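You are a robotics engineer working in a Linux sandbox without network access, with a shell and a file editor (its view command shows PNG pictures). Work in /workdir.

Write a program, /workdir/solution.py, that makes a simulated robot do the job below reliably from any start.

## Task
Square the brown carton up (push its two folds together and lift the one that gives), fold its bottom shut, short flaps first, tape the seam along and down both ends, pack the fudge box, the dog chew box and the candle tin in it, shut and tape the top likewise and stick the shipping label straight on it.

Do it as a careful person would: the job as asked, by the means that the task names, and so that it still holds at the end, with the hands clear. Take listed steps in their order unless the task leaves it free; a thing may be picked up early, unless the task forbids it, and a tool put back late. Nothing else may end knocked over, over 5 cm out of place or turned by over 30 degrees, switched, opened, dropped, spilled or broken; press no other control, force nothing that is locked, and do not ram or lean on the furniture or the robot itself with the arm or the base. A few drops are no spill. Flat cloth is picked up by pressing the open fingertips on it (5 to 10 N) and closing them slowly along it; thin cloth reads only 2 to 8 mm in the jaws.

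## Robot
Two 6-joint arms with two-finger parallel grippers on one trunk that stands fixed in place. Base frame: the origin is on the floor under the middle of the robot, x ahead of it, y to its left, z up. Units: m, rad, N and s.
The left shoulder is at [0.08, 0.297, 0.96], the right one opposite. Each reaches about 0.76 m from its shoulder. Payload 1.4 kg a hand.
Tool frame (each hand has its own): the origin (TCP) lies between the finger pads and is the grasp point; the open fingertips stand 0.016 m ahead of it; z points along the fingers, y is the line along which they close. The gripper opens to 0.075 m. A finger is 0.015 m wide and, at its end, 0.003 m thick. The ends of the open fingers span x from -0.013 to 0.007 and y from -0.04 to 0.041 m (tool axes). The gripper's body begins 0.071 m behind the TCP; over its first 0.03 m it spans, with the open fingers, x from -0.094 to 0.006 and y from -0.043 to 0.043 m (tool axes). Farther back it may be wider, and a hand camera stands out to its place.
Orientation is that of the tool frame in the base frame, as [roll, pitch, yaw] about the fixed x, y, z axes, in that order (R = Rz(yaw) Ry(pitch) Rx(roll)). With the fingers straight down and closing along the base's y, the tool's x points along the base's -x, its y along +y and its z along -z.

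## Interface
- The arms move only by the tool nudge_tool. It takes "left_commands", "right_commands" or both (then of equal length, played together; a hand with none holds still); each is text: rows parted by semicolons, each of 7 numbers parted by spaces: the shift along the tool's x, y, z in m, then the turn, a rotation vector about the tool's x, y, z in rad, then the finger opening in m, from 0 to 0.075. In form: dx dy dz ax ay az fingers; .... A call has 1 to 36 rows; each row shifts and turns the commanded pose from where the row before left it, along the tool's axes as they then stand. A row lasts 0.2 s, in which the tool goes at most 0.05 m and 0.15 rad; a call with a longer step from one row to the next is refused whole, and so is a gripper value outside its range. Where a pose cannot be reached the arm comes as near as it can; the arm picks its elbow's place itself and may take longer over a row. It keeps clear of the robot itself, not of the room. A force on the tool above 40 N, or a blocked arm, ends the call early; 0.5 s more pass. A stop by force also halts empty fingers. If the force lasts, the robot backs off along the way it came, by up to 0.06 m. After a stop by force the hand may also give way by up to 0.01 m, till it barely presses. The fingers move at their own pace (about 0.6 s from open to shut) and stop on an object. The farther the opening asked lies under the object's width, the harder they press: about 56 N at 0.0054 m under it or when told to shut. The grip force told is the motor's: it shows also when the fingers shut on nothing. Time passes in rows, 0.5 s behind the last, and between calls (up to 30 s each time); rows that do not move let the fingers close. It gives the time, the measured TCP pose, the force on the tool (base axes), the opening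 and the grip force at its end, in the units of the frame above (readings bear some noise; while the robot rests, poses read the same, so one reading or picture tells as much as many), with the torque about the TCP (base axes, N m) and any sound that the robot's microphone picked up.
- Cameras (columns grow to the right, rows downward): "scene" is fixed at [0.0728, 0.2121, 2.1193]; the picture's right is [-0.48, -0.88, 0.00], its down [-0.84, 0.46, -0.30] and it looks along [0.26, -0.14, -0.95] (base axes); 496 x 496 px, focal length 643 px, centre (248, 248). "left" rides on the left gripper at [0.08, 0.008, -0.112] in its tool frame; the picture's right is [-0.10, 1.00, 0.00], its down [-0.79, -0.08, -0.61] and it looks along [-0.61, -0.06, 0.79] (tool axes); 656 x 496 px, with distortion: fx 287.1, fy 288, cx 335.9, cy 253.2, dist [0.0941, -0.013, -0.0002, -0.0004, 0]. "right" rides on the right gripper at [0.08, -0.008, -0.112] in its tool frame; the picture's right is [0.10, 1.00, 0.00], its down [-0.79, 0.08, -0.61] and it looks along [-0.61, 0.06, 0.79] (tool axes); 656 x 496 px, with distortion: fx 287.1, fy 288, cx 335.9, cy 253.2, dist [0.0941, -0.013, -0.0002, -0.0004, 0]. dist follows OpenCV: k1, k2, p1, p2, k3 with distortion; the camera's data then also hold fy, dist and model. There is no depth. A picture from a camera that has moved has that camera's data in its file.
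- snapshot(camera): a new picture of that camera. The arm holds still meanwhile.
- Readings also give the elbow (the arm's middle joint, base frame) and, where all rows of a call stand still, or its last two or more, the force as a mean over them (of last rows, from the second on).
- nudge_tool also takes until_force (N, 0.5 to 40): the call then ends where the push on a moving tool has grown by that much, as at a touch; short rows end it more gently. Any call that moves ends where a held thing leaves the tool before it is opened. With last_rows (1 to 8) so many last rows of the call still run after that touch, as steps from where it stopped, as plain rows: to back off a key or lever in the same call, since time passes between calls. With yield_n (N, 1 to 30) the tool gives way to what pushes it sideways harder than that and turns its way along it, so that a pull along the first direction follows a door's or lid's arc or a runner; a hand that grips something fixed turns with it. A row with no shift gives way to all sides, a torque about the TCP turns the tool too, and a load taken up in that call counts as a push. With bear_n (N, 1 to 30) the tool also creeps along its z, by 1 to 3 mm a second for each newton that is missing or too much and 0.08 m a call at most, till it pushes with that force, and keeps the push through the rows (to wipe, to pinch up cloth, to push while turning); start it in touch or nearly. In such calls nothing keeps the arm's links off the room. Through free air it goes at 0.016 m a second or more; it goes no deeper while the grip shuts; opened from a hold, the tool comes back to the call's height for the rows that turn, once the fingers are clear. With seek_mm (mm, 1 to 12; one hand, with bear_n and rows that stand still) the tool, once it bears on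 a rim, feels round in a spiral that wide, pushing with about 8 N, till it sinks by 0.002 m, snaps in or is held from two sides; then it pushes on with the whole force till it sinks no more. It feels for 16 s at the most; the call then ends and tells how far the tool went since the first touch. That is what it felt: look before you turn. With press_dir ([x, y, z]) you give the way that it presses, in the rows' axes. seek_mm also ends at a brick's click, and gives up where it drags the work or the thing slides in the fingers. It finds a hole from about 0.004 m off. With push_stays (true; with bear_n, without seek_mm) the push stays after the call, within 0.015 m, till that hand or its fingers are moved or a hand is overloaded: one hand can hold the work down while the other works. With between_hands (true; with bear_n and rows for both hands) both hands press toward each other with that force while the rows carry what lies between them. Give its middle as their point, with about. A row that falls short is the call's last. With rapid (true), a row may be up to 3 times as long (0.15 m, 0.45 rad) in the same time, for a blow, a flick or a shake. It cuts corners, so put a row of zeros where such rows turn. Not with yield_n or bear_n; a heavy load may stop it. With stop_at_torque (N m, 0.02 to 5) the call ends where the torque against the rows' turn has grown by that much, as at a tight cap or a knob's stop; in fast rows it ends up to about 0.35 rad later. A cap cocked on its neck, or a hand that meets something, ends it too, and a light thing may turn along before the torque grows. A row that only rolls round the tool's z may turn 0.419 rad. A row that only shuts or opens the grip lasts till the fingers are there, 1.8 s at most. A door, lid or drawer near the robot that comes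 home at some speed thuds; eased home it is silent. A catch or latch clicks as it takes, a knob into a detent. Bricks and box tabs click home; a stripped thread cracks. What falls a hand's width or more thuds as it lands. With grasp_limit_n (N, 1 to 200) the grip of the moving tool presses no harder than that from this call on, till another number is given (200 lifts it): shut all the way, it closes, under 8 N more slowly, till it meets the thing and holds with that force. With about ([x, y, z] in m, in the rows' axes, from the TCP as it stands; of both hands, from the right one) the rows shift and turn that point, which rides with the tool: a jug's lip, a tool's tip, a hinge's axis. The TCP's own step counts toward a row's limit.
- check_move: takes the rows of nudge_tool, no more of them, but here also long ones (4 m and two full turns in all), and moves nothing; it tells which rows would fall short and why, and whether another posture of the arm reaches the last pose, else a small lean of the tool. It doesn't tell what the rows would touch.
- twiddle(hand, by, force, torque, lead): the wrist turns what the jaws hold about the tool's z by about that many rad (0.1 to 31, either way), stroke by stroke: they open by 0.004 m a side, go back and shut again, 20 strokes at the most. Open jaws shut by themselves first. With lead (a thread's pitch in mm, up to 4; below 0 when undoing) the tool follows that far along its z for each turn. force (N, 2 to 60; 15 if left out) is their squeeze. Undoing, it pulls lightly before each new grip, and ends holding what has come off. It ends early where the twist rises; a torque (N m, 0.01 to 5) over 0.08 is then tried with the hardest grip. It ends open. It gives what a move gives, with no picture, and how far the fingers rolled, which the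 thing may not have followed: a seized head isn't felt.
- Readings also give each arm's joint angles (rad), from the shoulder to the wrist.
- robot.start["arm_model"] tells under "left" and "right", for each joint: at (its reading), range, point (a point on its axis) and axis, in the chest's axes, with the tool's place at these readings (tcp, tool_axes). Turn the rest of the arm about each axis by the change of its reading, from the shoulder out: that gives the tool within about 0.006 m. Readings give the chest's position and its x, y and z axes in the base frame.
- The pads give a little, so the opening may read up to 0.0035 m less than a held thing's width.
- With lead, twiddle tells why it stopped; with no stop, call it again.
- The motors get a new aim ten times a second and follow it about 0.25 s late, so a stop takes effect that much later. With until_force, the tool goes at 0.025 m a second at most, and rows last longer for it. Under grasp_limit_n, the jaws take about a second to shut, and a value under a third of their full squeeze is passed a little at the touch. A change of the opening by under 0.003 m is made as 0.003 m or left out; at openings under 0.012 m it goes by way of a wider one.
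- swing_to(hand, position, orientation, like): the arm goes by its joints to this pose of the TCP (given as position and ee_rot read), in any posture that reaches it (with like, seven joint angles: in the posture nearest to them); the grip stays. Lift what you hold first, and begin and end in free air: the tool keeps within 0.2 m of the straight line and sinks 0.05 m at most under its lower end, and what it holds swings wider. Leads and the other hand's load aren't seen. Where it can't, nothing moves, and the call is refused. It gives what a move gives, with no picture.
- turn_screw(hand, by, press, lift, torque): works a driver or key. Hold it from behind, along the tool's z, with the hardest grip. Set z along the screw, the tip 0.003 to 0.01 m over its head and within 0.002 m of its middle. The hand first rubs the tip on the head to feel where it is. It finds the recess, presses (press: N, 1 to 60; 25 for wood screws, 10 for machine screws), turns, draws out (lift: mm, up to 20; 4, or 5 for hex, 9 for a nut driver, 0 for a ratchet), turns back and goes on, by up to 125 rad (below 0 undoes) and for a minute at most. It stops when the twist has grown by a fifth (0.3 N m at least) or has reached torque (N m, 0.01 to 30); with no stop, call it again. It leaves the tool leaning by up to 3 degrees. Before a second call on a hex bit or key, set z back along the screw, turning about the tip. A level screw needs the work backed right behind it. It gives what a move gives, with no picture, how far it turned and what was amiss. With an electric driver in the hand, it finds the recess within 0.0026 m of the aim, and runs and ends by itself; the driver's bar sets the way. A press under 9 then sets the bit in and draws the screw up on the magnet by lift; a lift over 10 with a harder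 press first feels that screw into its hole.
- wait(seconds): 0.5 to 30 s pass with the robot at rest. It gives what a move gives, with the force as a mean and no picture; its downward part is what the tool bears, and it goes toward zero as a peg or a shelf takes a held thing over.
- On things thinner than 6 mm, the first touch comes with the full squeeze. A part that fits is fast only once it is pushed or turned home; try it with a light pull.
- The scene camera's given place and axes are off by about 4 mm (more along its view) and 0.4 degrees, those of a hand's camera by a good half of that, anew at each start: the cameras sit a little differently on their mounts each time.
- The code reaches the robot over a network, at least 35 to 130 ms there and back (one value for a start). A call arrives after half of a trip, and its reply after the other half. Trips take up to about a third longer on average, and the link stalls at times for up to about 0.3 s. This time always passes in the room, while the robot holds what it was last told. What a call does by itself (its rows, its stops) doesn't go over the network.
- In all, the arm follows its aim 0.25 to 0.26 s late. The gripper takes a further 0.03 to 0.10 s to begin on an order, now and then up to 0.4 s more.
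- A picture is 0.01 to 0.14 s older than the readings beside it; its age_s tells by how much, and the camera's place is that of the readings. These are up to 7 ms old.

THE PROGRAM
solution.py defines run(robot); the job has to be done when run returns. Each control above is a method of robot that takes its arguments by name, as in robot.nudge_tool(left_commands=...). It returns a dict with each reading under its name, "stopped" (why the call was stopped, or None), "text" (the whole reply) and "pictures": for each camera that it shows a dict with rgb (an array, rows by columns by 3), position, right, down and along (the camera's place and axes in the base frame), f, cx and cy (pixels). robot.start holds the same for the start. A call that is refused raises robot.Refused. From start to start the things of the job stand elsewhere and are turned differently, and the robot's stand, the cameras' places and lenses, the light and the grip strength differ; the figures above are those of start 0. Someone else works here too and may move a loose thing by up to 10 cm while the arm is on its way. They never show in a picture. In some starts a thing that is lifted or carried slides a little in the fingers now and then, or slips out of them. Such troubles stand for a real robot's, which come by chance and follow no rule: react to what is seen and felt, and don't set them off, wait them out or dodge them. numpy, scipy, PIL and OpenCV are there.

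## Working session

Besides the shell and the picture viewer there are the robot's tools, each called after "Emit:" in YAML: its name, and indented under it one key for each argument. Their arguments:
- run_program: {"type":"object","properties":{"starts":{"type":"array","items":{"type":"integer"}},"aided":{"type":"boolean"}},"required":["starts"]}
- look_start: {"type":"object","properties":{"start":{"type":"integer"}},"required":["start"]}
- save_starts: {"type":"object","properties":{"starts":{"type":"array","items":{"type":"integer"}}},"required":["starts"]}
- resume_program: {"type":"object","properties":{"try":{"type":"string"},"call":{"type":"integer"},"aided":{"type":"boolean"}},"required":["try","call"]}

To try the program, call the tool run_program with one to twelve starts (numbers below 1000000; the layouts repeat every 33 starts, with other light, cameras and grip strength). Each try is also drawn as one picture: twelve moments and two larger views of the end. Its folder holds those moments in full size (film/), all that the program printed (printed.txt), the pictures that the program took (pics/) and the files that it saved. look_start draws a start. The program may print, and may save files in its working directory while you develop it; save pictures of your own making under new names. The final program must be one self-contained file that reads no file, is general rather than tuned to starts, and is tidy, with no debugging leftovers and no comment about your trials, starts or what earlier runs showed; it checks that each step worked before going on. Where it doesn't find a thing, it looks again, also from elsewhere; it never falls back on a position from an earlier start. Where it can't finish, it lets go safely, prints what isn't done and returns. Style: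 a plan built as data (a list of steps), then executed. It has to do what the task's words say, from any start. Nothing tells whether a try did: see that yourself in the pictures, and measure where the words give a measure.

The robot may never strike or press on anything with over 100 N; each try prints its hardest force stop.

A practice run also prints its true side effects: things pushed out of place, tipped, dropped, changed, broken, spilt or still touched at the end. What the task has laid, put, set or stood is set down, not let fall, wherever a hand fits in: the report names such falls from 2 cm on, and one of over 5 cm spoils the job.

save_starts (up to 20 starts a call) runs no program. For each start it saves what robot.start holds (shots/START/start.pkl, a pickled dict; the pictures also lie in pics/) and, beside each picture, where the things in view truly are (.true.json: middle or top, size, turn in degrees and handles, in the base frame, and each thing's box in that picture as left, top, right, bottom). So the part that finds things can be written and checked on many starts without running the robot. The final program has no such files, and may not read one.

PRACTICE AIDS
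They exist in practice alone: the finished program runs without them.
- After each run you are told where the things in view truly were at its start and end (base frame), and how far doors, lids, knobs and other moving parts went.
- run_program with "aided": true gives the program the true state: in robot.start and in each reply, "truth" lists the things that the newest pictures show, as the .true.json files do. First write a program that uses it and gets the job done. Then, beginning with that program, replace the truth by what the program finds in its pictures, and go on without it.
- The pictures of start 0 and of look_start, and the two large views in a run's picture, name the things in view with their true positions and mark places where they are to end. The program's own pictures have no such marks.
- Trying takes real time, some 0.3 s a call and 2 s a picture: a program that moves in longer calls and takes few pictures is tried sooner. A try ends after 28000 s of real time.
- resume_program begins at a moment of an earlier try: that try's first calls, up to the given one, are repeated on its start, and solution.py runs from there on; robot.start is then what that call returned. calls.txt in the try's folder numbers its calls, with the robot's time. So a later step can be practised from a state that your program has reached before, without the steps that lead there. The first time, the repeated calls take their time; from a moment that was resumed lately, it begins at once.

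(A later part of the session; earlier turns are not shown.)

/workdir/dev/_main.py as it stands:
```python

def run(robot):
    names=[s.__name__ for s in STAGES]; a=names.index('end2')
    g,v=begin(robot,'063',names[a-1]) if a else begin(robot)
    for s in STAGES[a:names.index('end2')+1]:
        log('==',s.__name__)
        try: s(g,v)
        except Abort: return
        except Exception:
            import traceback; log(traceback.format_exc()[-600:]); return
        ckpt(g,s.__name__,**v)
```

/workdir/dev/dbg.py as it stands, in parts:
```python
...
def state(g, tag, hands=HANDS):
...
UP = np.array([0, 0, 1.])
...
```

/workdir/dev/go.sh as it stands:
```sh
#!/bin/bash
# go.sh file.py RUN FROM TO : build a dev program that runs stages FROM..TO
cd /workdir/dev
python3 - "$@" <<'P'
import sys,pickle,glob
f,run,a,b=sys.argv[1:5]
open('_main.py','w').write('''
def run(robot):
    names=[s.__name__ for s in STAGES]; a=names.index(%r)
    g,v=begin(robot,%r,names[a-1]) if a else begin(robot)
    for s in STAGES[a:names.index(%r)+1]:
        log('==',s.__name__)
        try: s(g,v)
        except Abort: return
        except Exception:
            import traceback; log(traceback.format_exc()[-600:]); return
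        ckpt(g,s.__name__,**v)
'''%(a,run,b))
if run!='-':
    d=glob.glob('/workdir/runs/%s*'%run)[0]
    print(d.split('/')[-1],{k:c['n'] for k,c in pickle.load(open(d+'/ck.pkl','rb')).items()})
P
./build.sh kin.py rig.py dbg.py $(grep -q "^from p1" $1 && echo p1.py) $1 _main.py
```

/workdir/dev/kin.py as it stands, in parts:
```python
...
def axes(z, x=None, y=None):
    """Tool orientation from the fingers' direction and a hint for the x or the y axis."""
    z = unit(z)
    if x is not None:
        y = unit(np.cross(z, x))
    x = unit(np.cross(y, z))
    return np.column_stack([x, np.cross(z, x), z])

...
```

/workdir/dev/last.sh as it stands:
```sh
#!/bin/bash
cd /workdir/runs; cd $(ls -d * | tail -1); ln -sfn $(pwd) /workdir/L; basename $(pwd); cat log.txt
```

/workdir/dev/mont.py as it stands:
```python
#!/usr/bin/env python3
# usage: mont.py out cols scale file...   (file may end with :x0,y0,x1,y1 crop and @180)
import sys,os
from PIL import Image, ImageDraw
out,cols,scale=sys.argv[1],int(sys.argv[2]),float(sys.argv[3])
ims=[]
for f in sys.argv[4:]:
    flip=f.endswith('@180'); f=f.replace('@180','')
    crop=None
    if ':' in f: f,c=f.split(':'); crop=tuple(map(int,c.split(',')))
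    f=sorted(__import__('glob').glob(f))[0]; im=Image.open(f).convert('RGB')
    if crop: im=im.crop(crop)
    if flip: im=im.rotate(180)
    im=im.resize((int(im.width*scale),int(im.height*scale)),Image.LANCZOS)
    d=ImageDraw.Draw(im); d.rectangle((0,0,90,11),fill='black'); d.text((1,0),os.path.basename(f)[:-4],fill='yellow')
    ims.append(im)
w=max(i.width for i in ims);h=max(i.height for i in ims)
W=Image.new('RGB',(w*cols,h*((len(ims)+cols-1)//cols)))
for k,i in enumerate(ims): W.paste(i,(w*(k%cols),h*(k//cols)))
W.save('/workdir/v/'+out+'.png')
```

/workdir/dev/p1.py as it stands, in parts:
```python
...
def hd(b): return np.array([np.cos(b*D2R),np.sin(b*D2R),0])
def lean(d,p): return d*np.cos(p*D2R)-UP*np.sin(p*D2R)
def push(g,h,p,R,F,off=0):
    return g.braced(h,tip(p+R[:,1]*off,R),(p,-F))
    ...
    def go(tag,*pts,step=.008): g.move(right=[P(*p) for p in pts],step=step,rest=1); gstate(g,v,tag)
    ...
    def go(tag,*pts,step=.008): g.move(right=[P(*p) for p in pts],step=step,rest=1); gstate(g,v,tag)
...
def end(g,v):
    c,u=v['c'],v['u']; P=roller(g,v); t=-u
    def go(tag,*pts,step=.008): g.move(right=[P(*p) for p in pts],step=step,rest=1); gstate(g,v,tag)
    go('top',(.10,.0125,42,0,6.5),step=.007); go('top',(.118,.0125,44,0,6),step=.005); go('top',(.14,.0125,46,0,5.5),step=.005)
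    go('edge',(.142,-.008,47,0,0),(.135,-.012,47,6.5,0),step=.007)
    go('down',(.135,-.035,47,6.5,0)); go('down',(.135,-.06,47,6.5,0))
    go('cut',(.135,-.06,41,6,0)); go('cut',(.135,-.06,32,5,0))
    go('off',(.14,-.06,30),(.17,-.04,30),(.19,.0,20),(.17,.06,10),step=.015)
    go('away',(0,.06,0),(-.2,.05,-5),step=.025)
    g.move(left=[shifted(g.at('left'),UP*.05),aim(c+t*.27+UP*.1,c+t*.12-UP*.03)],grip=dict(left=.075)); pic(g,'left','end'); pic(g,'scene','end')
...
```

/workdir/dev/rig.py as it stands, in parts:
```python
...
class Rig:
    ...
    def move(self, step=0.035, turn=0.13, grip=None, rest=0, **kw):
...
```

Emit:
resume_program:
  try: "063_start11"
  call: 211
  aided: true

```text
start 11: the program ran to its end; ended at 509 s after 13 calls; force stops 0; side effects: parcel gun is still touched; picture: runs/065_start11/film.png
truly, at the start (base frame, m): brown carton middle [0.425, -0.005, 0.75], turned -90.0 degrees; fudge box middle [0.31, 0.24, 0.766], turned -86.0 degrees; brown carton inside top [0.38, -0.005, 0.836], turned -90.0 degrees; dog chew box middle [0.418, 0.236, 0.768], turned -146.0 degrees; candle tin middle [0.315, -0.355, 0.768], turned -90.0 degrees; shipping label middle [0.545, 0.26, 0.823], turned -90.0 degrees; brown carton left bottom flap middle [0.335, 0.03, 0.757], turned to 0.0 degrees (shut 90.0, open 0.0); brown carton back bottom flap middle [0.331, -0.175, 0.76], turned to 0.0 degrees (shut 90.0, open 0.0); brown carton front bottom flap middle [0.331, -0.005, 0.75], turned to 0.0 degrees (shut 90.0, open 0.0); brown carton left wall middle [0.425, 0.03, 0.757], turned to 2.0 degrees (shut 90.0, open 0.0); label feeder middle [0.571, 0.26, 0.785], turned -90.0 degrees; brown carton right bottom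 flap middle [0.335, -0.21, 0.753], turned to -0.0 degrees (shut 90.0, open 0.0); brown carton back wall middle [0.425, -0.175, 0.76], turned to 178.0 degrees (shut 90.0, open 0.0); brown carton left top flap middle [0.515, 0.03, 0.757], turned to 0.0 degrees (shut 90.0, open 0.0); grey packing board middle [0.45, -0.09, 0.744], turned -90.0 degrees; brown carton right wall middle [0.425, -0.21, 0.753], turned to 2.0 degrees (shut 90.0, open 0.0)
truly, at the end (base frame, m): brown carton middle [0.482, -0.029, 0.8], turned -33.0 degrees; shipping label middle [0.545, 0.26, 0.823], turned -90.0 degrees; red tape gun middle [0.638, -0.245, 1.045], turned 140.0 degrees; brown carton left top flap middle [0.368, -0.058, 0.847], turned to 89.9 degrees (shut 90.0, open 0.0); brown carton left wall middle [0.332, -0.035, 0.8], turned to 89.9 degrees (shut 90.0, open 0.0); brown carton front top flap middle [0.458, -0.065, 0.852], turned to 88.3 degrees (shut 90.0, open 0.0); brown carton back top flap middle [0.41, -0.138, 0.851], turned to 90.1 degrees (shut 90.0, open 0.0); brown carton back wall middle [0.386, -0.174, 0.8], turned to 90.1 degrees (shut 90.0, open 0.0); grey packing board middle [0.45, -0.091, 0.744], turned -90.0 degrees; brown carton right top flap middle [0.5, -0.145, 0.847], turned to 89.9 degrees (shut 90.0, open 0.0); brown carton right wall middle [0.536, -0.169, 0.8], turned to 89.9 degrees (shut 90.0, open 0.0); carton leaflet middle [0.789, -0.159, 0.873], turned -94.0 degrees; label feeder middle [0.571, 0.26, 0.785], turned -90.0 degrees
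truly, parts that move: brown carton left bottom flap turns from 90 (shut) to 0 (open) degrees: 0 at the start, 0 to 0 on the way, 0 at the end; brown carton back bottom flap turns from 90 (shut) to 0 (open) degrees: 0 at the start, 0 to 0 on the way, 0 at the end; brown carton front bottom flap turns from 90 (shut) to 0 (open) degrees: 0 at the start, 0 to 90 on the way, 90 at the end; brown carton left wall turns from 90 (shut) to 0 (open) degrees: 2 at the start, 2 to 90 on the way, 89.9 at the end; brown carton right bottom flap turns from 90 (shut) to 0 (open) degrees: -0 at the start, -0 to -0 on the way, -0 at the end; brown carton back wall turns from 90 (shut) to 0 (open) degrees: 178 at the start, 90 to 178 on the way, 90.1 at the end; brown carton left top flap turns from 90 (shut) to 0 (open) degrees: 0 at the start, 0 to 90 on the way, 89.9 at the end; brown carton right wall turns from 90 (shut) to 0 (open) degrees: 2 at the start, 2 to 90 on the way, 89.9 at the end
```

```bash
cd /workdir/dev; ./last.sh | cut -c1-190
```

```text
065_start11
resumed 483.6 483.6 0,0,0,0,0,0
== end2
top (s94 z14 x0 th42) (s96 z13 x0 th42) F(-0.9 6.3 0.7) t485 C[481,-28,800 y-33 t90] G[313,-1,1004 y-37 t90] L[545,260,823 y-90 t0] fb=90 bt=90 ft=88 lt=90 rt=90 W=90
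  extra {'heard': 'rip'}
top (s111 z14 x-1 th45) (s112 z14 x0 th45) F(-1.3 5.5 1.1) t487 heard=rip G[295,12,1002 y-37 t89]
top (s150 z-17 x-12 th44) (s154 z-19 x-10 th44) F(-0.3 -0.3 0.3) t489 C[481,-29,800 y-33 t90] G[262,32,969 y-39 t86]
  extra {'heard': 'rip'}
edge (s127 z-7 x-2 th49) (s138 z-12 x1 th47) F(5.6 0.5 0.2) t492 heard=rip G[271,32,972 y-36 t89]
down (s127 z-27 x0 th49) (s137 z-31 x3 th48) F(6.4 1.6 -0.6) t493 G[272,32,953 y-36 t90]
down (s127 z-52 x0 th49) (s137 z-55 x4 th48) F(6.3 1.6 -0.3) t495 G[272,32,929 y-36 t90]
  extra {'heard': 'snap'}
cut (s126 z-54 x1 th43) (s137 z-57 x5 th42) F(4.4 0.5 1.3) t496 heard=snap C[482,-29,800 y-33 t90] G[283,25,933 y-36 t90]
cut (s129 z-53 x3 th34) (s138 z-55 x6 th34) F(3.6 0.1 1.2) t498 G[299,14,942 y-35 t90]
off (s168 z52 x-7 th10) (s175 z51 x-8 th10) F(-0.1 -0.3 -1.1) t502 G[313,-6,1052 y-46 t88]
away (s-194 z53 x0 th-5) (s-185 z57 x0 th-7) F(0.0 0.4 -0.5) t506 G[638,-245,1045 y140 t91]
CKPT end2 call 224
```

```bash
cd /workdir; ls L/ L/film | head -40; rm -f v/a.png; python3 dev/mont.py a 3 0.8 runs/065*/01l_end.png runs/063*/*l_end.png runs/055*/*l_end.png
```

```text
L/:
01l_end.pkl
01l_end.png
02s_end.pkl
02s_end.png
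calls.txt
ck.pkl
data.pkl
film
film.png
log.txt
pics
printed.txt
solution.py

L/film:
00_484s.png
01_484s.png
02_484s.png
03_484s.png
04_484s.png
05_509s.png
06_509s.png
07_509s.png
08_509s.png
09_509s.png
10_509s.png
11_509s.png
```

View /workdir/v/a.png

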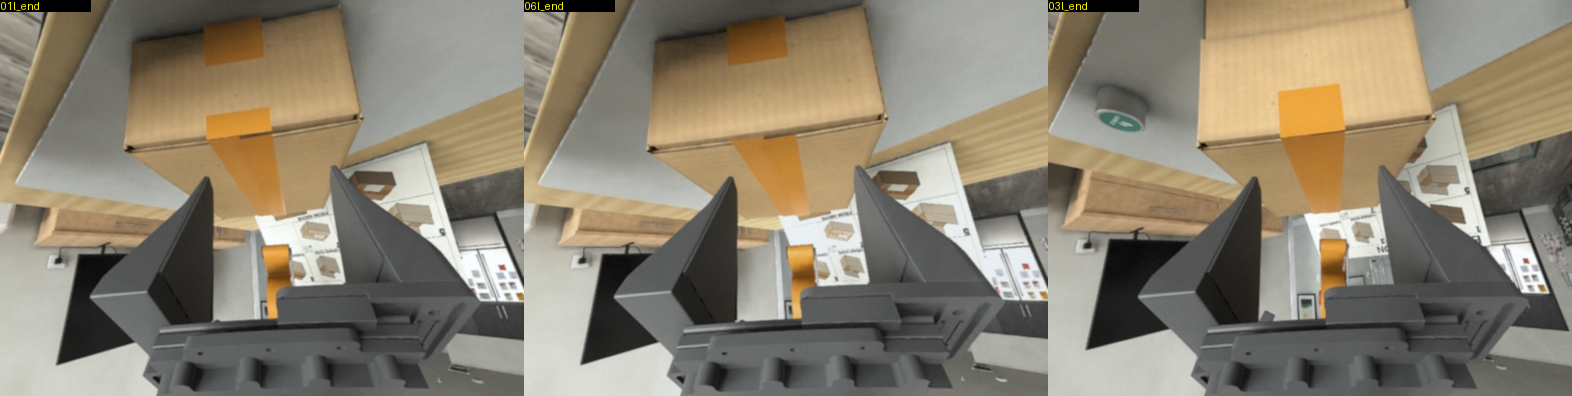

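```bash
cd /workdir/dev; python3 - <<'P'
s=open('p1.py').read()
a=s.index("    go('top',(.10,.0125,42,0,6.5)"); b=s.index("    go('off',(.14,-.06,30)")
s=s[:a]+"""    go('top',(.11,.0125,39,0,6),step=.007); go('top',(.122,.0125,40,0,3.5),(.138,.010,41,0,2.5),step=.005)
    go('edge',(.139,-.002,41,0,0),(.135,-.008,41,6,0),step=.007)
    for z in (-.018,-.028,-.038,-.048,-.058): go('down',(.135,z,41,6,0))
    go('cut',(.135,-.06,32,5,0))
"""+s[b:]
open('p1.py','w').write(s)
P
./go.sh p1.py 063 end2 end2
```

```text
063_start11 {'long2': 183, 'turn2': 188, 'gun2': 195, 'hold2': 199, 'wall2': 207, 'tape2': 211, 'end2': 222}
built
```

Emit:
resume_program:
  try: "063_start11"
  call: 211
  aided: true

```text
start 11: the program ran to its end; ended at 509 s after 14 calls; force stops 0; side effects: parcel gun is still touched; picture: runs/066_start11/film.png
truly, at the start (base frame, m): brown carton middle [0.425, -0.005, 0.75], turned -90.0 degrees; fudge box middle [0.31, 0.24, 0.766], turned -86.0 degrees; brown carton inside top [0.38, -0.005, 0.836], turned -90.0 degrees; dog chew box middle [0.418, 0.236, 0.768], turned -146.0 degrees; candle tin middle [0.315, -0.355, 0.768], turned -90.0 degrees; shipping label middle [0.545, 0.26, 0.823], turned -90.0 degrees; brown carton left bottom flap middle [0.335, 0.03, 0.757], turned to 0.0 degrees (shut 90.0, open 0.0); brown carton back bottom flap middle [0.331, -0.175, 0.76], turned to 0.0 degrees (shut 90.0, open 0.0); brown carton front bottom flap middle [0.331, -0.005, 0.75], turned to 0.0 degrees (shut 90.0, open 0.0); brown carton left wall middle [0.425, 0.03, 0.757], turned to 2.0 degrees (shut 90.0, open 0.0); label feeder middle [0.571, 0.26, 0.785], turned -90.0 degrees; brown carton right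 bottom flap middle [0.335, -0.21, 0.753], turned to -0.0 degrees (shut 90.0, open 0.0); brown carton back wall middle [0.425, -0.175, 0.76], turned to 178.0 degrees (shut 90.0, open 0.0); brown carton left top flap middle [0.515, 0.03, 0.757], turned to 0.0 degrees (shut 90.0, open 0.0); grey packing board middle [0.45, -0.09, 0.744], turned -90.0 degrees; brown carton right wall middle [0.425, -0.21, 0.753], turned to 2.0 degrees (shut 90.0, open 0.0)
truly, at the end (base frame, m): brown carton middle [0.483, -0.03, 0.8], turned -33.0 degrees; shipping label middle [0.545, 0.26, 0.823], turned -90.0 degrees; red tape gun middle [0.636, -0.25, 1.046], turned 166.0 degrees; brown carton left top flap middle [0.37, -0.06, 0.847], turned to 89.9 degrees (shut 90.0, open 0.0); brown carton left wall middle [0.334, -0.036, 0.8], turned to 89.9 degrees (shut 90.0, open 0.0); brown carton front top flap middle [0.46, -0.066, 0.852], turned to 88.3 degrees (shut 90.0, open 0.0); brown carton back top flap middle [0.412, -0.139, 0.851], turned to 90.1 degrees (shut 90.0, open 0.0); brown carton back wall middle [0.388, -0.175, 0.8], turned to 90.1 degrees (shut 90.0, open 0.0); grey packing board middle [0.45, -0.091, 0.744], turned -90.0 degrees; brown carton right top flap middle [0.501, -0.146, 0.847], turned to 89.9 degrees (shut 90.0, open 0.0); brown carton right wall middle [0.537, -0.17, 0.8], turned to 89.9 degrees (shut 90.0, open 0.0); carton leaflet middle [0.789, -0.159, 0.873], turned -94.0 degrees; label feeder middle [0.571, 0.26, 0.785], turned -90.0 degrees
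truly, parts that move: brown carton left bottom flap turns from 90 (shut) to 0 (open) degrees: 0 at the start, 0 to 0 on the way, 0 at the end; brown carton back bottom flap turns from 90 (shut) to 0 (open) degrees: 0 at the start, 0 to 0 on the way, 0 at the end; brown carton front bottom flap turns from 90 (shut) to 0 (open) degrees: 0 at the start, 0 to 90 on the way, 90 at the end; brown carton left wall turns from 90 (shut) to 0 (open) degrees: 2 at the start, 2 to 90 on the way, 89.9 at the end; brown carton right bottom flap turns from 90 (shut) to 0 (open) degrees: -0 at the start, -0 to -0 on the way, -0 at the end; brown carton back wall turns from 90 (shut) to 0 (open) degrees: 178 at the start, 90 to 178 on the way, 90.1 at the end; brown carton left top flap turns from 90 (shut) to 0 (open) degrees: 0 at the start, 0 to 90 on the way, 89.9 at the end; brown carton right wall turns from 90 (shut) to 0 (open) degrees: 2 at the start, 2 to 90 on the way, 89.9 at the end
```

```bash
cd /workdir/dev; ./last.sh | cut -c1-150 | grep -v extra; cd ..; rm -f v/a.png; python3 dev/mont.py a 2 0.8 L/01l_end.png L/02s_end.png
```

```text
066_start11
resumed 483.6 483.6 0,0,0,0,0,0
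== end2
top (s102 z14 x-1 th40) (s105 z14 x0 th40) F(-1.0 6.1 0.6) t485 heard=rip C[481,-28,800 y-33 t90] G[310,0,1007 y-37 t90] L[545,260,823 y-90 t0] fb=90 
top (s140 z-5 x-9 th40) (s143 z-6 x-7 th41) F(-0.6 -1.0 0.6) t488 C[481,-29,800 y-33 t90] G[277,22,985 y-38 t87]
edge (s126 z-2 x-1 th43) (s136 z-5 x3 th42) F(5.6 1.1 -0.7) t490 G[283,23,985 y-36 t89]
down (s126 z-11 x0 th42) (s137 z-15 x3 th41) F(5.3 0.7 0.1) t491 G[283,23,976 y-36 t90]
down (s126 z-21 x0 th43) (s136 z-24 x4 th42) F(5.5 1.0 -0.4) t492 G[284,23,966 y-36 t90]
down (s126 z-28 x2 th42) (s136 z-31 x4 th41) F(5.6 1.6 -0.1) t493 heard=snap G[284,23,960 y-35 t90]
down (s126 z-28 x8 th43) (s136 z-30 x11 th42) F(6.0 3.6 -0.2) t495 C[482,-29,800 y-33 t90] G[285,26,960 y-34 t92]
down (s126 z-29 x15 th43) (s136 z-31 x12 th42) F(6.7 5.6 -0.8) t496 G[286,28,959 y-35 t92]
cut (s128 z-44 x13 th34) (s138 z-45 x3 th33) F(2.6 -0.2 3.8) t497 C[483,-30,800 y-33 t90] G[300,15,952 y-38 t89]
off (s170 z51 x-6 th10) (s177 z51 x-17 th10) F(-0.3 -1.6 0.5) t501 G[310,-7,1052 y-62 t85]
away (s-194 z53 x-1 th-5) (s-185 z58 x-10 th-7) F(0.0 0.7 -0.9) t506 G[636,-249,1046 y166 t87]
CKPT end2 call 225
```

View /workdir/v/a.png

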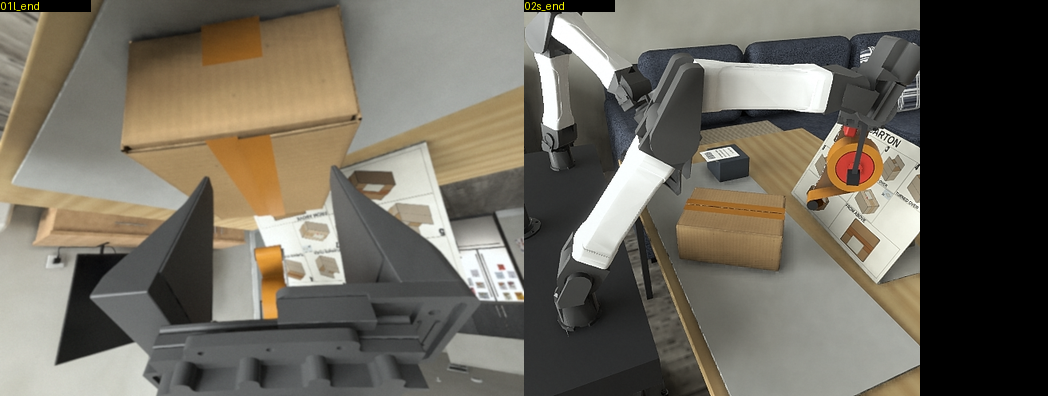

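```bash
cd /workdir/dev; python3 - <<'P'
s=open('p1.py').read()
a=s.index("    go('top',(.11,.0125,39,0,6)"); b=s.index("    go('off',(.14,-.06,30)")
s=s[:a]+"""    go('top',(.11,.0125,42,0,6),step=.007); go('top',(.122,.0125,44,0,4.5),(.14,.010,46,0,3),step=.005)
    go('edge',(.146,-.01,48,0,0),(.146,-.05,48,0,0),step=.01)
    go('press',(.135,-.05,48,6,0),step=.007)
    go('down',(.135,-.062,48,6,0))
    go('cut',(.135,-.06,38,5,0))
"""+s[b:]
open('p1.py','w').write(s)
P
./go.sh p1.py 063 end2 end2
```

```text
063_start11 {'long2': 183, 'turn2': 188, 'gun2': 195, 'hold2': 199, 'wall2': 207, 'tape2': 211, 'end2': 222}
built
```

Emit:
resume_program:
  try: "063_start11"
  call: 211
  aided: true

```text
start 11: the program ran to its end; ended at 507 s after 11 calls; force stops 0; side effects: parcel gun is still touched; picture: runs/067_start11/film.png
truly, at the start (base frame, m): brown carton middle [0.425, -0.005, 0.75], turned -90.0 degrees; fudge box middle [0.31, 0.24, 0.766], turned -86.0 degrees; brown carton inside top [0.38, -0.005, 0.836], turned -90.0 degrees; dog chew box middle [0.418, 0.236, 0.768], turned -146.0 degrees; candle tin middle [0.315, -0.355, 0.768], turned -90.0 degrees; shipping label middle [0.545, 0.26, 0.823], turned -90.0 degrees; brown carton left bottom flap middle [0.335, 0.03, 0.757], turned to 0.0 degrees (shut 90.0, open 0.0); brown carton back bottom flap middle [0.331, -0.175, 0.76], turned to 0.0 degrees (shut 90.0, open 0.0); brown carton front bottom flap middle [0.331, -0.005, 0.75], turned to 0.0 degrees (shut 90.0, open 0.0); brown carton left wall middle [0.425, 0.03, 0.757], turned to 2.0 degrees (shut 90.0, open 0.0); label feeder middle [0.571, 0.26, 0.785], turned -90.0 degrees; brown carton right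 bottom flap middle [0.335, -0.21, 0.753], turned to -0.0 degrees (shut 90.0, open 0.0); brown carton back wall middle [0.425, -0.175, 0.76], turned to 178.0 degrees (shut 90.0, open 0.0); brown carton left top flap middle [0.515, 0.03, 0.757], turned to 0.0 degrees (shut 90.0, open 0.0); grey packing board middle [0.45, -0.09, 0.744], turned -90.0 degrees; brown carton right wall middle [0.425, -0.21, 0.753], turned to 2.0 degrees (shut 90.0, open 0.0)
truly, at the end (base frame, m): brown carton middle [0.484, -0.03, 0.8], turned -33.0 degrees; shipping label middle [0.545, 0.26, 0.823], turned -90.0 degrees; red tape gun middle [0.642, -0.245, 1.045], turned 139.0 degrees; brown carton left top flap middle [0.37, -0.06, 0.847], turned to 89.9 degrees (shut 90.0, open 0.0); brown carton left wall middle [0.334, -0.037, 0.8], turned to 90.0 degrees (shut 90.0, open 0.0); brown carton front top flap middle [0.46, -0.067, 0.852], turned to 88.3 degrees (shut 90.0, open 0.0); brown carton back top flap middle [0.413, -0.14, 0.851], turned to 90.2 degrees (shut 90.0, open 0.0); brown carton back wall middle [0.389, -0.176, 0.8], turned to 90.0 degrees (shut 90.0, open 0.0); grey packing board middle [0.45, -0.091, 0.744], turned -90.0 degrees; brown carton right top flap middle [0.502, -0.146, 0.847], turned to 89.9 degrees (shut 90.0, open 0.0); brown carton right wall middle [0.539, -0.17, 0.8], turned to 90.0 degrees (shut 90.0, open 0.0); carton leaflet middle [0.789, -0.159, 0.873], turned -94.0 degrees; label feeder middle [0.571, 0.26, 0.785], turned -90.0 degrees
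truly, parts that move: brown carton left bottom flap turns from 90 (shut) to 0 (open) degrees: 0 at the start, 0 to 0 on the way, 0 at the end; brown carton back bottom flap turns from 90 (shut) to 0 (open) degrees: 0 at the start, 0 to 0 on the way, 0 at the end; brown carton front bottom flap turns from 90 (shut) to 0 (open) degrees: 0 at the start, 0 to 90 on the way, 90 at the end; brown carton left wall turns from 90 (shut) to 0 (open) degrees: 2 at the start, 2 to 90 on the way, 90 at the end; brown carton right bottom flap turns from 90 (shut) to 0 (open) degrees: -0 at the start, -0 to -0 on the way, -0 at the end; brown carton back wall turns from 90 (shut) to 0 (open) degrees: 178 at the start, 90 to 178 on the way, 90 at the end; brown carton left top flap turns from 90 (shut) to 0 (open) degrees: 0 at the start, 0 to 90 on the way, 89.9 at the end; brown carton right wall turns from 90 (shut) to 0 (open) degrees: 2 at the start, 2 to 90 on the way, 90 at the end
```

```bash
cd /workdir/dev; ./last.sh | cut -c1-150 | grep -v extra; cd ..; rm -f v/a.png; python3 dev/mont.py a 2 1.5 L/01l_end.png:130,0,480,300 runs/065*/01l_end.png:130,0,480,300
```

```text
067_start11
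resumed 483.6 483.6 0,0,0,0,0,0
== end2
top (s101 z14 x0 th43) (s104 z14 x0 th43) F(-1.8 5.2 1.6) t486 heard=rip C[481,-28,800 y-33 t90] G[306,4,1004 y-37 t90] L[545,260,823 y-90 t0] fb=90 b
top (s143 z-8 x-9 th45) (s147 z-11 x-6 th45) F(-1.0 -1.3 0.7) t488 C[481,-29,800 y-33 t90] G[266,31,976 y-38 t86]
edge (s146 z-49 x1 th48) (s150 z-52 x4 th48) F(-0.5 -0.3 0.5) t490 G[262,42,931 y-36 t89]
press (s125 z-46 x-4 th50) (s133 z-49 x0 th50) F(5.1 0.5 -0.3) t492 heard=snap, rip C[484,-30,800 y-33 t90] G[271,31,932 y-37 t89]
down (s125 z-55 x-2 th50) (s134 z-59 x1 th49) F(5.7 1.4 -0.8) t494 G[271,32,923 y-37 t89]
cut (s125 z-56 x-1 th41) (s132 z-57 x1 th41) F(2.9 -0.2 1.4) t495 heard=snap G[289,19,934 y-36 t89]
off (s168 z51 x-5 th10) (s176 z50 x-6 th10) F(-0.2 -1.8 0.7) t499 G[314,-5,1051 y-45 t88]
away (s-197 z53 x2 th-5) (s-187 z57 x2 th-7) F(0.1 0.2 -0.3) t504 G[641,-245,1045 y139 t91]
CKPT end2 call 222
```

View /workdir/v/a.png

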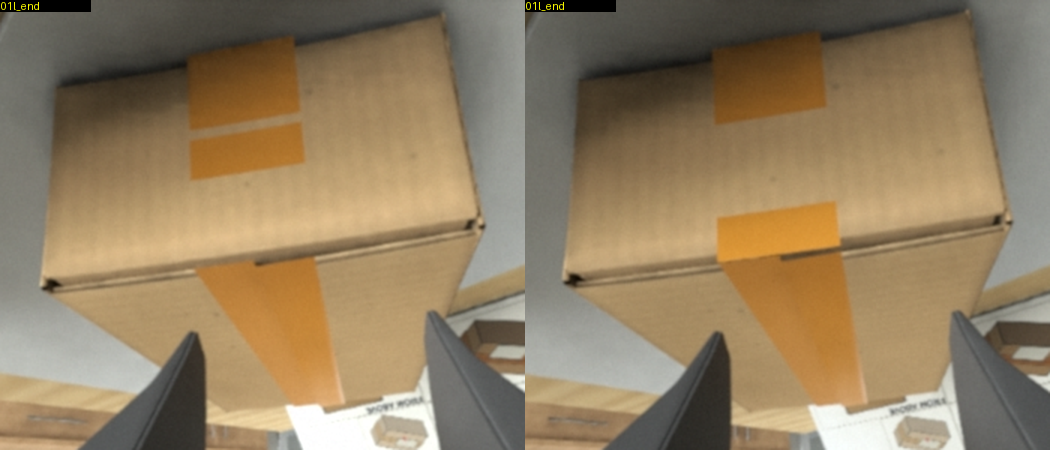

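```bash
cd /workdir/dev; python3 - <<'P'
s=open('p1.py').read()
a=s.index("    go('top',(.11,.0125,42,0,6)"); b=s.index("    go('off',(.14,-.06,30)")
s=s[:a]+"""    go('top',(.09,.03,42,0,0),(.17,.07,46,0,0),(.17,.0,48,0,0),(.146,-.012,48,0,0),step=.015)
    go('press',(.135,-.012,48,6,0),step=.007)
    go('down',(.135,-.03,48,6,0)); go('down',(.135,-.05,48,6,0))
    go('cut',(.135,-.05,38,5,0))
"""+s[b:]
open('p1.py','w').write(s)
P
./go.sh p1.py 063 end2 end2
```

```text
063_start11 {'long2': 183, 'turn2': 188, 'gun2': 195, 'hold2': 199, 'wall2': 207, 'tape2': 211, 'end2': 222}
built
```

Emit:
resume_program:
  try: "063_start11"
  call: 211
  aided: true

```text
start 11: the program ran to its end; ended at 507 s after 10 calls; force stops 0; side effects: parcel gun is still touched; picture: runs/068_start11/film.png
truly, at the start (base frame, m): brown carton middle [0.425, -0.005, 0.75], turned -90.0 degrees; fudge box middle [0.31, 0.24, 0.766], turned -86.0 degrees; brown carton inside top [0.38, -0.005, 0.836], turned -90.0 degrees; dog chew box middle [0.418, 0.236, 0.768], turned -146.0 degrees; candle tin middle [0.315, -0.355, 0.768], turned -90.0 degrees; shipping label middle [0.545, 0.26, 0.823], turned -90.0 degrees; brown carton left bottom flap middle [0.335, 0.03, 0.757], turned to 0.0 degrees (shut 90.0, open 0.0); brown carton back bottom flap middle [0.331, -0.175, 0.76], turned to 0.0 degrees (shut 90.0, open 0.0); brown carton front bottom flap middle [0.331, -0.005, 0.75], turned to 0.0 degrees (shut 90.0, open 0.0); brown carton left wall middle [0.425, 0.03, 0.757], turned to 2.0 degrees (shut 90.0, open 0.0); label feeder middle [0.571, 0.26, 0.785], turned -90.0 degrees; brown carton right bottom flap middle [0.335, -0.21, 0.753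], turned to -0.0 degrees (shut 90.0, open 0.0); brown carton back wall middle [0.425, -0.175, 0.76], turned to 178.0 degrees (shut 90.0, open 0.0); brown carton left top flap middle [0.515, 0.03, 0.757], turned to 0.0 degrees (shut 90.0, open 0.0); grey packing board middle [0.45, -0.09, 0.744], turned -90.0 degrees; brown carton right wall middle [0.425, -0.21, 0.753], turned to 2.0 degrees (shut 90.0, open 0.0)
truly, at the end (base frame, m): brown carton middle [0.482, -0.029, 0.8], turned -33.0 degrees; shipping label middle [0.545, 0.26, 0.823], turned -90.0 degrees; red tape gun middle [0.64, -0.244, 1.045], turned 140.0 degrees; brown carton left top flap middle [0.368, -0.058, 0.847], turned to 89.9 degrees (shut 90.0, open 0.0); brown carton left wall middle [0.332, -0.035, 0.8], turned to 90.0 degrees (shut 90.0, open 0.0); brown carton front top flap middle [0.458, -0.065, 0.852], turned to 88.3 degrees (shut 90.0, open 0.0); brown carton back top flap middle [0.41, -0.138, 0.851], turned to 90.2 degrees (shut 90.0, open 0.0); brown carton back wall middle [0.386, -0.174, 0.8], turned to 90.0 degrees (shut 90.0, open 0.0); grey packing board middle [0.45, -0.091, 0.744], turned -90.0 degrees; brown carton right top flap middle [0.5, -0.145, 0.847], turned to 89.9 degrees (shut 90.0, open 0.0); brown carton right wall middle [0.536, -0.168, 0.8], turned to 90.0 degrees (shut 90.0, open 0.0); carton leaflet middle [0.789, -0.159, 0.873], turned -94.0 degrees; label feeder middle [0.571, 0.26, 0.785], turned -90.0 degrees
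truly, parts that move: brown carton left bottom flap turns from 90 (shut) to 0 (open) degrees: 0 at the start, 0 to 0 on the way, 0 at the end; brown carton back bottom flap turns from 90 (shut) to 0 (open) degrees: 0 at the start, 0 to 0 on the way, 0 at the end; brown carton front bottom flap turns from 90 (shut) to 0 (open) degrees: 0 at the start, 0 to 90 on the way, 90 at the end; brown carton left wall turns from 90 (shut) to 0 (open) degrees: 2 at the start, 2 to 90 on the way, 90 at the end; brown carton right bottom flap turns from 90 (shut) to 0 (open) degrees: -0 at the start, -0 to -0 on the way, -0 at the end; brown carton back wall turns from 90 (shut) to 0 (open) degrees: 178 at the start, 90 to 178 on the way, 90 at the end; brown carton left top flap turns from 90 (shut) to 0 (open) degrees: 0 at the start, 0 to 90 on the way, 89.9 at the end; brown carton right wall turns from 90 (shut) to 0 (open) degrees: 2 at the start, 2 to 90 on the way, 90 at the end
```

```bash
cd /workdir/dev; ./last.sh | cut -c1-150 | grep -v extra; cd ..; rm -f v/a.png; python3 dev/mont.py a 2 1.5 L/01l_end.png:130,0,480,300 runs/055*/03l_end.png:130,0,480,300
```

```text
068_start11
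resumed 483.6 483.6 0,0,0,0,0,0
== end2
top (s146 z-13 x-1 th48) (s152 z-16 x2 th48) F(-0.0 -0.5 -0.5) t488 heard=snap C[481,-29,800 y-33 t90] G[259,42,967 y-37 t88] L[545,260,823 y-90 t0] f
press (s127 z-9 x-3 th50) (s135 z-11 x1 th50) F(5.7 1.1 -0.7) t490 heard=rip G[269,32,970 y-37 t89]
down (s127 z-23 x-1 th50) (s135 z-25 x3 th50) F(6.1 1.7 -1.0) t492 G[270,33,956 y-36 t90]
down (s128 z-43 x0 th49) (s138 z-47 x5 th48) F(5.5 1.3 0.1) t493 G[271,34,936 y-36 t90]
cut (s127 z-44 x2 th40) (s138 z-48 x5 th39) F(2.7 -0.7 2.6) t495 heard=snap G[288,22,945 y-35 t90]
off (s168 z52 x-6 th11) (s175 z51 x-8 th10) F(-0.3 -1.2 0.1) t499 C[482,-29,800 y-33 t90] G[313,-6,1052 y-45 t88]
away (s-194 z53 x1 th-5) (s-186 z57 x2 th-7) F(-0.0 0.3 -0.0) t503 G[639,-244,1045 y139 t91]
CKPT end2 call 221
```

View /workdir/v/a.png

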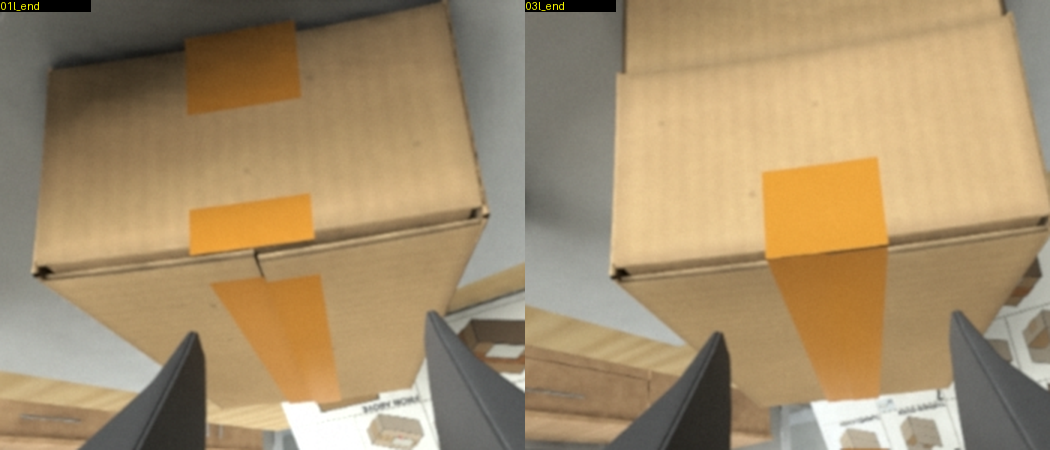

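```bash
cd /workdir/dev; python3 - <<'P'
s=open('p1.py').read()
a=s.index("    go('top',(.09,.03,42,0,0)"); b=s.index("    go('off',(.14,-.06,30)")
s=s[:a]+"""    go('top',(.11,.0125,42,0,6),step=.007); go('top',(.122,.0125,44,0,4.5),(.14,.010,46,0,3),step=.005)
    go('edge',(.143,-.012,48,0,0),step=.01)
    for z in (-.016,-.036,-.056):
        go('press',(.14,z,48,0,0),(.135,z,48,6,0),step=.007)
        go('lift',(.142,z,48,0,0),step=.01)
    go('cut',(.135,-.056,48,5,0),(.135,-.056,38,5,0))
"""+s[b:]
open('p1.py','w').write(s)
P
./go.sh p1.py 063 end2 end2
```

```text
063_start11 {'long2': 183, 'turn2': 188, 'gun2': 195, 'hold2': 199, 'wall2': 207, 'tape2': 211, 'end2': 222}
built
```

Emit:
resume_program:
  try: "063_start11"
  call: 211
  aided: true

```text
start 11: the program ran to its end; ended at 517 s after 15 calls; force stops 0; side effects: parcel gun is still touched; picture: runs/069_start11/film.png
truly, at the start (base frame, m): brown carton middle [0.425, -0.005, 0.75], turned -90.0 degrees; fudge box middle [0.31, 0.24, 0.766], turned -86.0 degrees; brown carton inside top [0.38, -0.005, 0.836], turned -90.0 degrees; dog chew box middle [0.418, 0.236, 0.768], turned -146.0 degrees; candle tin middle [0.315, -0.355, 0.768], turned -90.0 degrees; shipping label middle [0.545, 0.26, 0.823], turned -90.0 degrees; brown carton left bottom flap middle [0.335, 0.03, 0.757], turned to 0.0 degrees (shut 90.0, open 0.0); brown carton back bottom flap middle [0.331, -0.175, 0.76], turned to 0.0 degrees (shut 90.0, open 0.0); brown carton front bottom flap middle [0.331, -0.005, 0.75], turned to 0.0 degrees (shut 90.0, open 0.0); brown carton left wall middle [0.425, 0.03, 0.757], turned to 2.0 degrees (shut 90.0, open 0.0); label feeder middle [0.571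, 0.26, 0.785], turned -90.0 degrees; brown carton right bottom flap middle [0.335, -0.21, 0.753], turned to -0.0 degrees (shut 90.0, open 0.0); brown carton back wall middle [0.425, -0.175, 0.76], turned to 178.0 degrees (shut 90.0, open 0.0); brown carton left top flap middle [0.515, 0.03, 0.757], turned to 0.0 degrees (shut 90.0, open 0.0); grey packing board middle [0.45, -0.09, 0.744], turned -90.0 degrees; brown carton right wall middle [0.425, -0.21, 0.753], turned to 2.0 degrees (shut 90.0, open 0.0)
truly, at the end (base frame, m): brown carton middle [0.482, -0.029, 0.8], turned -33.0 degrees; shipping label middle [0.545, 0.26, 0.823], turned -90.0 degrees; red tape gun middle [0.638, -0.246, 1.045], turned 141.0 degrees; brown carton left top flap middle [0.369, -0.059, 0.847], turned to 89.8 degrees (shut 90.0, open 0.0); brown carton left wall middle [0.332, -0.035, 0.8], turned to 89.9 degrees (shut 90.0, open 0.0); brown carton front top flap middle [0.458, -0.065, 0.852], turned to 88.3 degrees (shut 90.0, open 0.0); brown carton back top flap middle [0.41, -0.138, 0.851], turned to 90.1 degrees (shut 90.0, open 0.0); brown carton back wall middle [0.387, -0.174, 0.8], turned to 90.1 degrees (shut 90.0, open 0.0); grey packing board middle [0.45, -0.091, 0.744], turned -90.0 degrees; brown carton right top flap middle [0.5, -0.145, 0.847], turned to 89.8 degrees (shut 90.0, open 0.0); brown carton right wall middle [0.536, -0.169, 0.8], turned to 89.9 degrees (shut 90.0, open 0.0); carton leaflet middle [0.789, -0.159, 0.873], turned -94.0 degrees; label feeder middle [0.571, 0.26, 0.785], turned -90.0 degrees
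truly, parts that move: brown carton left bottom flap turns from 90 (shut) to 0 (open) degrees: 0 at the start, 0 to 0 on the way, 0 at the end; brown carton back bottom flap turns from 90 (shut) to 0 (open) degrees: 0 at the start, 0 to 0 on the way, 0 at the end; brown carton front bottom flap turns from 90 (shut) to 0 (open) degrees: 0 at the start, 0 to 90 on the way, 90 at the end; brown carton left wall turns from 90 (shut) to 0 (open) degrees: 2 at the start, 2 to 90 on the way, 89.9 at the end; brown carton right bottom flap turns from 90 (shut) to 0 (open) degrees: -0 at the start, -0 to -0 on the way, -0 at the end; brown carton back wall turns from 90 (shut) to 0 (open) degrees: 178 at the start, 90 to 178 on the way, 90.1 at the end; brown carton left top flap turns from 90 (shut) to 0 (open) degrees: 0 at the start, 0 to 90 on the way, 89.8 at the end; brown carton right wall turns from 90 (shut) to 0 (open) degrees: 2 at the start, 2 to 90 on the way, 89.9 at the end
```

```bash
cd /workdir/dev; ./last.sh | cut -c1-110 | grep -v extra; cd ..; rm -f v/a.png; python3 dev/mont.py a 2 1.2 L/01l_end.png:130,0,480,300
```

```text
069_start11
resumed 483.6 483.6 0,0,0,0,0,0
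== end2
top (s101 z14 x0 th43) (s103 z14 x0 th43) F(-1.7 5.3 1.6) t486 heard=rip C[481,-28,800 y-33 t90] G[306,4,1004 
top (s143 z-8 x-9 th45) (s147 z-11 x-6 th45) F(-1.2 -1.6 1.0) t488 C[481,-29,800 y-33 t90] G[266,31,976 y-38 t
edge (s142 z-11 x1 th48) (s146 z-14 x4 th48) F(-1.0 -0.8 1.2) t489 G[264,40,969 y-36 t89]
press (s127 z-13 x-2 th50) (s136 z-16 x0 th49) F(5.1 0.3 0.0) t492 G[269,33,966 y-37 t89]
lift (s140 z-16 x0 th49) (s143 z-19 x1 th49) F(-1.0 -0.9 1.1) t493 G[265,37,964 y-36 t89]
press (s126 z-32 x-3 th50) (s136 z-36 x1 th49) F(4.8 0.0 0.3) t496 heard=rip C[482,-29,800 y-33 t90] G[270,33,
lift (s140 z-36 x0 th49) (s144 z-39 x2 th49) F(-1.1 -0.9 1.0) t498 G[265,38,944 y-36 t89]
press (s127 z-51 x-2 th50) (s135 z-54 x1 th49) F(5.3 0.5 -0.3) t500 heard=snap, rip G[270,33,928 y-37 t89]
lift (s140 z-55 x0 th49) (s144 z-58 x3 th48) F(-0.9 -0.9 0.7) t502 G[266,38,925 y-37 t88]
cut (s127 z-52 x0 th40) (s136 z-56 x4 th40) F(2.6 -1.1 2.3) t505 heard=snap G[289,21,937 y-36 t89]
off (s169 z52 x-7 th10) (s178 z51 x-9 th9) F(-0.2 -0.2 -1.1) t509 G[312,-6,1052 y-45 t88]
away (s-195 z53 x-1 th-5) (s-185 z57 x0 th-7) F(-0.0 0.4 -1.3) t513 G[638,-246,1045 y142 t90]
CKPT end2 call 226
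```

View /workdir/v/a.png

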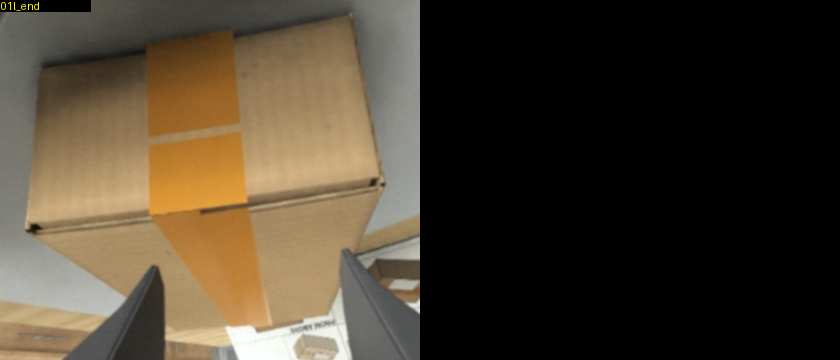

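```bash
cd /workdir/dev; python3 - <<'P'
s=open('p1.py').read()
a=s.index("    go('top',(.11,.0125,42,0,6)"); b=s.index("    go('off',(.14,-.06,30)")
s=s[:a]+"""    fw=np.cross(UP,u); d=hd(80); RL=axes(lean(-d,33),x=d); p=c+fw*.062+t*.05
    g.move(left=push(g,'left',p,RL,-UP*18),step=.012,rest=1); state(g,'side',['left'])
    go('top',(.11,.0125,42,0,6),step=.007); go('top',(.122,.0125,44,0,4.5),(.14,.010,46,0,3),step=.005)
    go('edge',(.14,-.008,48,0,0),(.135,-.012,48,9,0),step=.008)
    for z in (-.03,-.045,-.06): go('down',(.135,z,48,9,0))
    go('cut',(.135,-.06,38,6,0))
"""+s[b:]
open('p1.py','w').write(s)
P
./go.sh p1.py 063 end2 end2
```

```text
063_start11 {'long2': 183, 'turn2': 188, 'gun2': 195, 'hold2': 199, 'wall2': 207, 'tape2': 211, 'end2': 222}
built
```

Emit:
resume_program:
  try: "063_start11"
  call: 211
  aided: true

```text
start 11: the program ran to its end; ended at 510 s after 13 calls; force stops 0; side effects: parcel gun is still touched; picture: runs/070_start11/film.png
truly, at the start (base frame, m): brown carton middle [0.425, -0.005, 0.75], turned -90.0 degrees; fudge box middle [0.31, 0.24, 0.766], turned -86.0 degrees; brown carton inside top [0.38, -0.005, 0.836], turned -90.0 degrees; dog chew box middle [0.418, 0.236, 0.768], turned -146.0 degrees; candle tin middle [0.315, -0.355, 0.768], turned -90.0 degrees; shipping label middle [0.545, 0.26, 0.823], turned -90.0 degrees; brown carton left bottom flap middle [0.335, 0.03, 0.757], turned to 0.0 degrees (shut 90.0, open 0.0); brown carton back bottom flap middle [0.331, -0.175, 0.76], turned to 0.0 degrees (shut 90.0, open 0.0); brown carton front bottom flap middle [0.331, -0.005, 0.75], turned to 0.0 degrees (shut 90.0, open 0.0); brown carton left wall middle [0.425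, 0.03, 0.757], turned to 2.0 degrees (shut 90.0, open 0.0); label feeder middle [0.571, 0.26, 0.785], turned -90.0 degrees; brown carton right bottom flap middle [0.335, -0.21, 0.753], turned to -0.0 degrees (shut 90.0, open 0.0); brown carton back wall middle [0.425, -0.175, 0.76], turned to 178.0 degrees (shut 90.0, open 0.0); brown carton left top flap middle [0.515, 0.03, 0.757], turned to 0.0 degrees (shut 90.0, open 0.0); grey packing board middle [0.45, -0.09, 0.744], turned -90.0 degrees; brown carton right wall middle [0.425, -0.21, 0.753], turned to 2.0 degrees (shut 90.0, open 0.0)
truly, at the end (base frame, m): brown carton middle [0.465, -0.025, 0.8], turned -29.0 degrees; shipping label middle [0.545, 0.26, 0.823], turned -90.0 degrees; red tape gun middle [0.638, -0.245, 1.044], turned 142.0 degrees; brown carton left top flap middle [0.354, -0.064, 0.847], turned to 89.9 degrees (shut 90.0, open 0.0); brown carton left wall middle [0.316, -0.043, 0.8], turned to 89.9 degrees (shut 90.0, open 0.0); brown carton front top flap middle [0.444, -0.063, 0.852], turned to 88.3 degrees (shut 90.0, open 0.0); brown carton back top flap middle [0.402, -0.139, 0.851], turned to 90.1 degrees (shut 90.0, open 0.0); brown carton back wall middle [0.382, -0.177, 0.8], turned to 90.1 degrees (shut 90.0, open 0.0); brown carton right top flap middle [0.492, -0.139, 0.847], turned to 89.9 degrees (shut 90.0, open 0.0); grey packing board middle [0.45, -0.091, 0.744], turned -90.0 degrees; brown carton right wall middle [0.53, -0.16, 0.8], turned to 89.9 degrees (shut 90.0, open 0.0); carton leaflet middle [0.789, -0.159, 0.873], turned -94.0 degrees; label feeder middle [0.571, 0.26, 0.785], turned -90.0 degrees
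truly, parts that move: brown carton left bottom flap turns from 90 (shut) to 0 (open) degrees: 0 at the start, 0 to 0 on the way, 0 at the end; brown carton back bottom flap turns from 90 (shut) to 0 (open) degrees: 0 at the start, 0 to 0 on the way, 0 at the end; brown carton front bottom flap turns from 90 (shut) to 0 (open) degrees: 0 at the start, 0 to 90 on the way, 90 at the end; brown carton left wall turns from 90 (shut) to 0 (open) degrees: 2 at the start, 2 to 90 on the way, 89.9 at the end; brown carton right bottom flap turns from 90 (shut) to 0 (open) degrees: -0 at the start, -0 to -0 on the way, -0 at the end; brown carton back wall turns from 90 (shut) to 0 (open) degrees: 178 at the start, 90 to 178 on the way, 90.1 at the end; brown carton left top flap turns from 90 (shut) to 0 (open) degrees: 0 at the start, 0 to 90 on the way, 89.9 at the end; brown carton right wall turns from 90 (shut) to 0 (open) degrees: 2 at the start, 2 to 90 on the way, 89.9 at the end
```

```bash
cd /workdir/dev; ./last.sh | cut -c1-130 | grep -v extra; cd ..; rm -f v/a.png; python3 dev/mont.py a 1 1.2 L/01l_end.png:130,0,480,300
```

```text
070_start11
resumed 483.6 483.6 0,0,0,0,0,0
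== end2
side t485 C[481,-28,800 y-33 t90] G[334,-17,1009 y-36 t90] L[545,260,823 y-90 t0] fb=90 bt=90 ft=88 lt=90 rt=90 W=90 |l 458,-5,867
top (s103 z14 x0 th43) (s106 z13 x0 th42) F(-1.2 5.4 1.2) t487 heard=rip G[305,4,1004 y-37 t90]
top (s143 z-8 x-7 th45) (s147 z-11 x-6 th45) F(-1.3 -1.6 1.3) t490 G[267,32,976 y-38 t86]
edge (s118 z-3 x-5 th51) (s130 z-8 x-1 th49) F(7.2 0.5 0.6) t492 heard=rip C[486,-32,800 y-32 t90] G[273,29,974 y-37 t89]
down (s118 z-19 x-4 th51) (s129 z-23 x0 th50) F(7.5 1.0 0.3) t494 G[274,29,958 y-37 t90]
down (s119 z-35 x-4 th51) (s129 z-39 x0 th50) F(7.4 1.0 0.5) t495 G[274,29,942 y-37 t90]
down (s119 z-50 x-3 th51) (s129 z-54 x0 th50) F(7.3 1.0 0.7) t496 G[274,29,927 y-37 t90]
cut (s119 z-51 x-1 th42) (s130 z-55 x0 th40) F(3.6 0.2 1.2) t498 heard=snap G[291,17,937 y-37 t89]
off (s168 z52 x-6 th11) (s176 z51 x-9 th10) F(-0.2 -0.9 -0.4) t502 G[313,-6,1052 y-45 t88]
away (s-193 z52 x0 th-5) (s-184 z56 x0 th-7) F(-0.0 0.3 -1.0) t506 G[638,-245,1044 y142 t90]
CKPT end2 call 224
```

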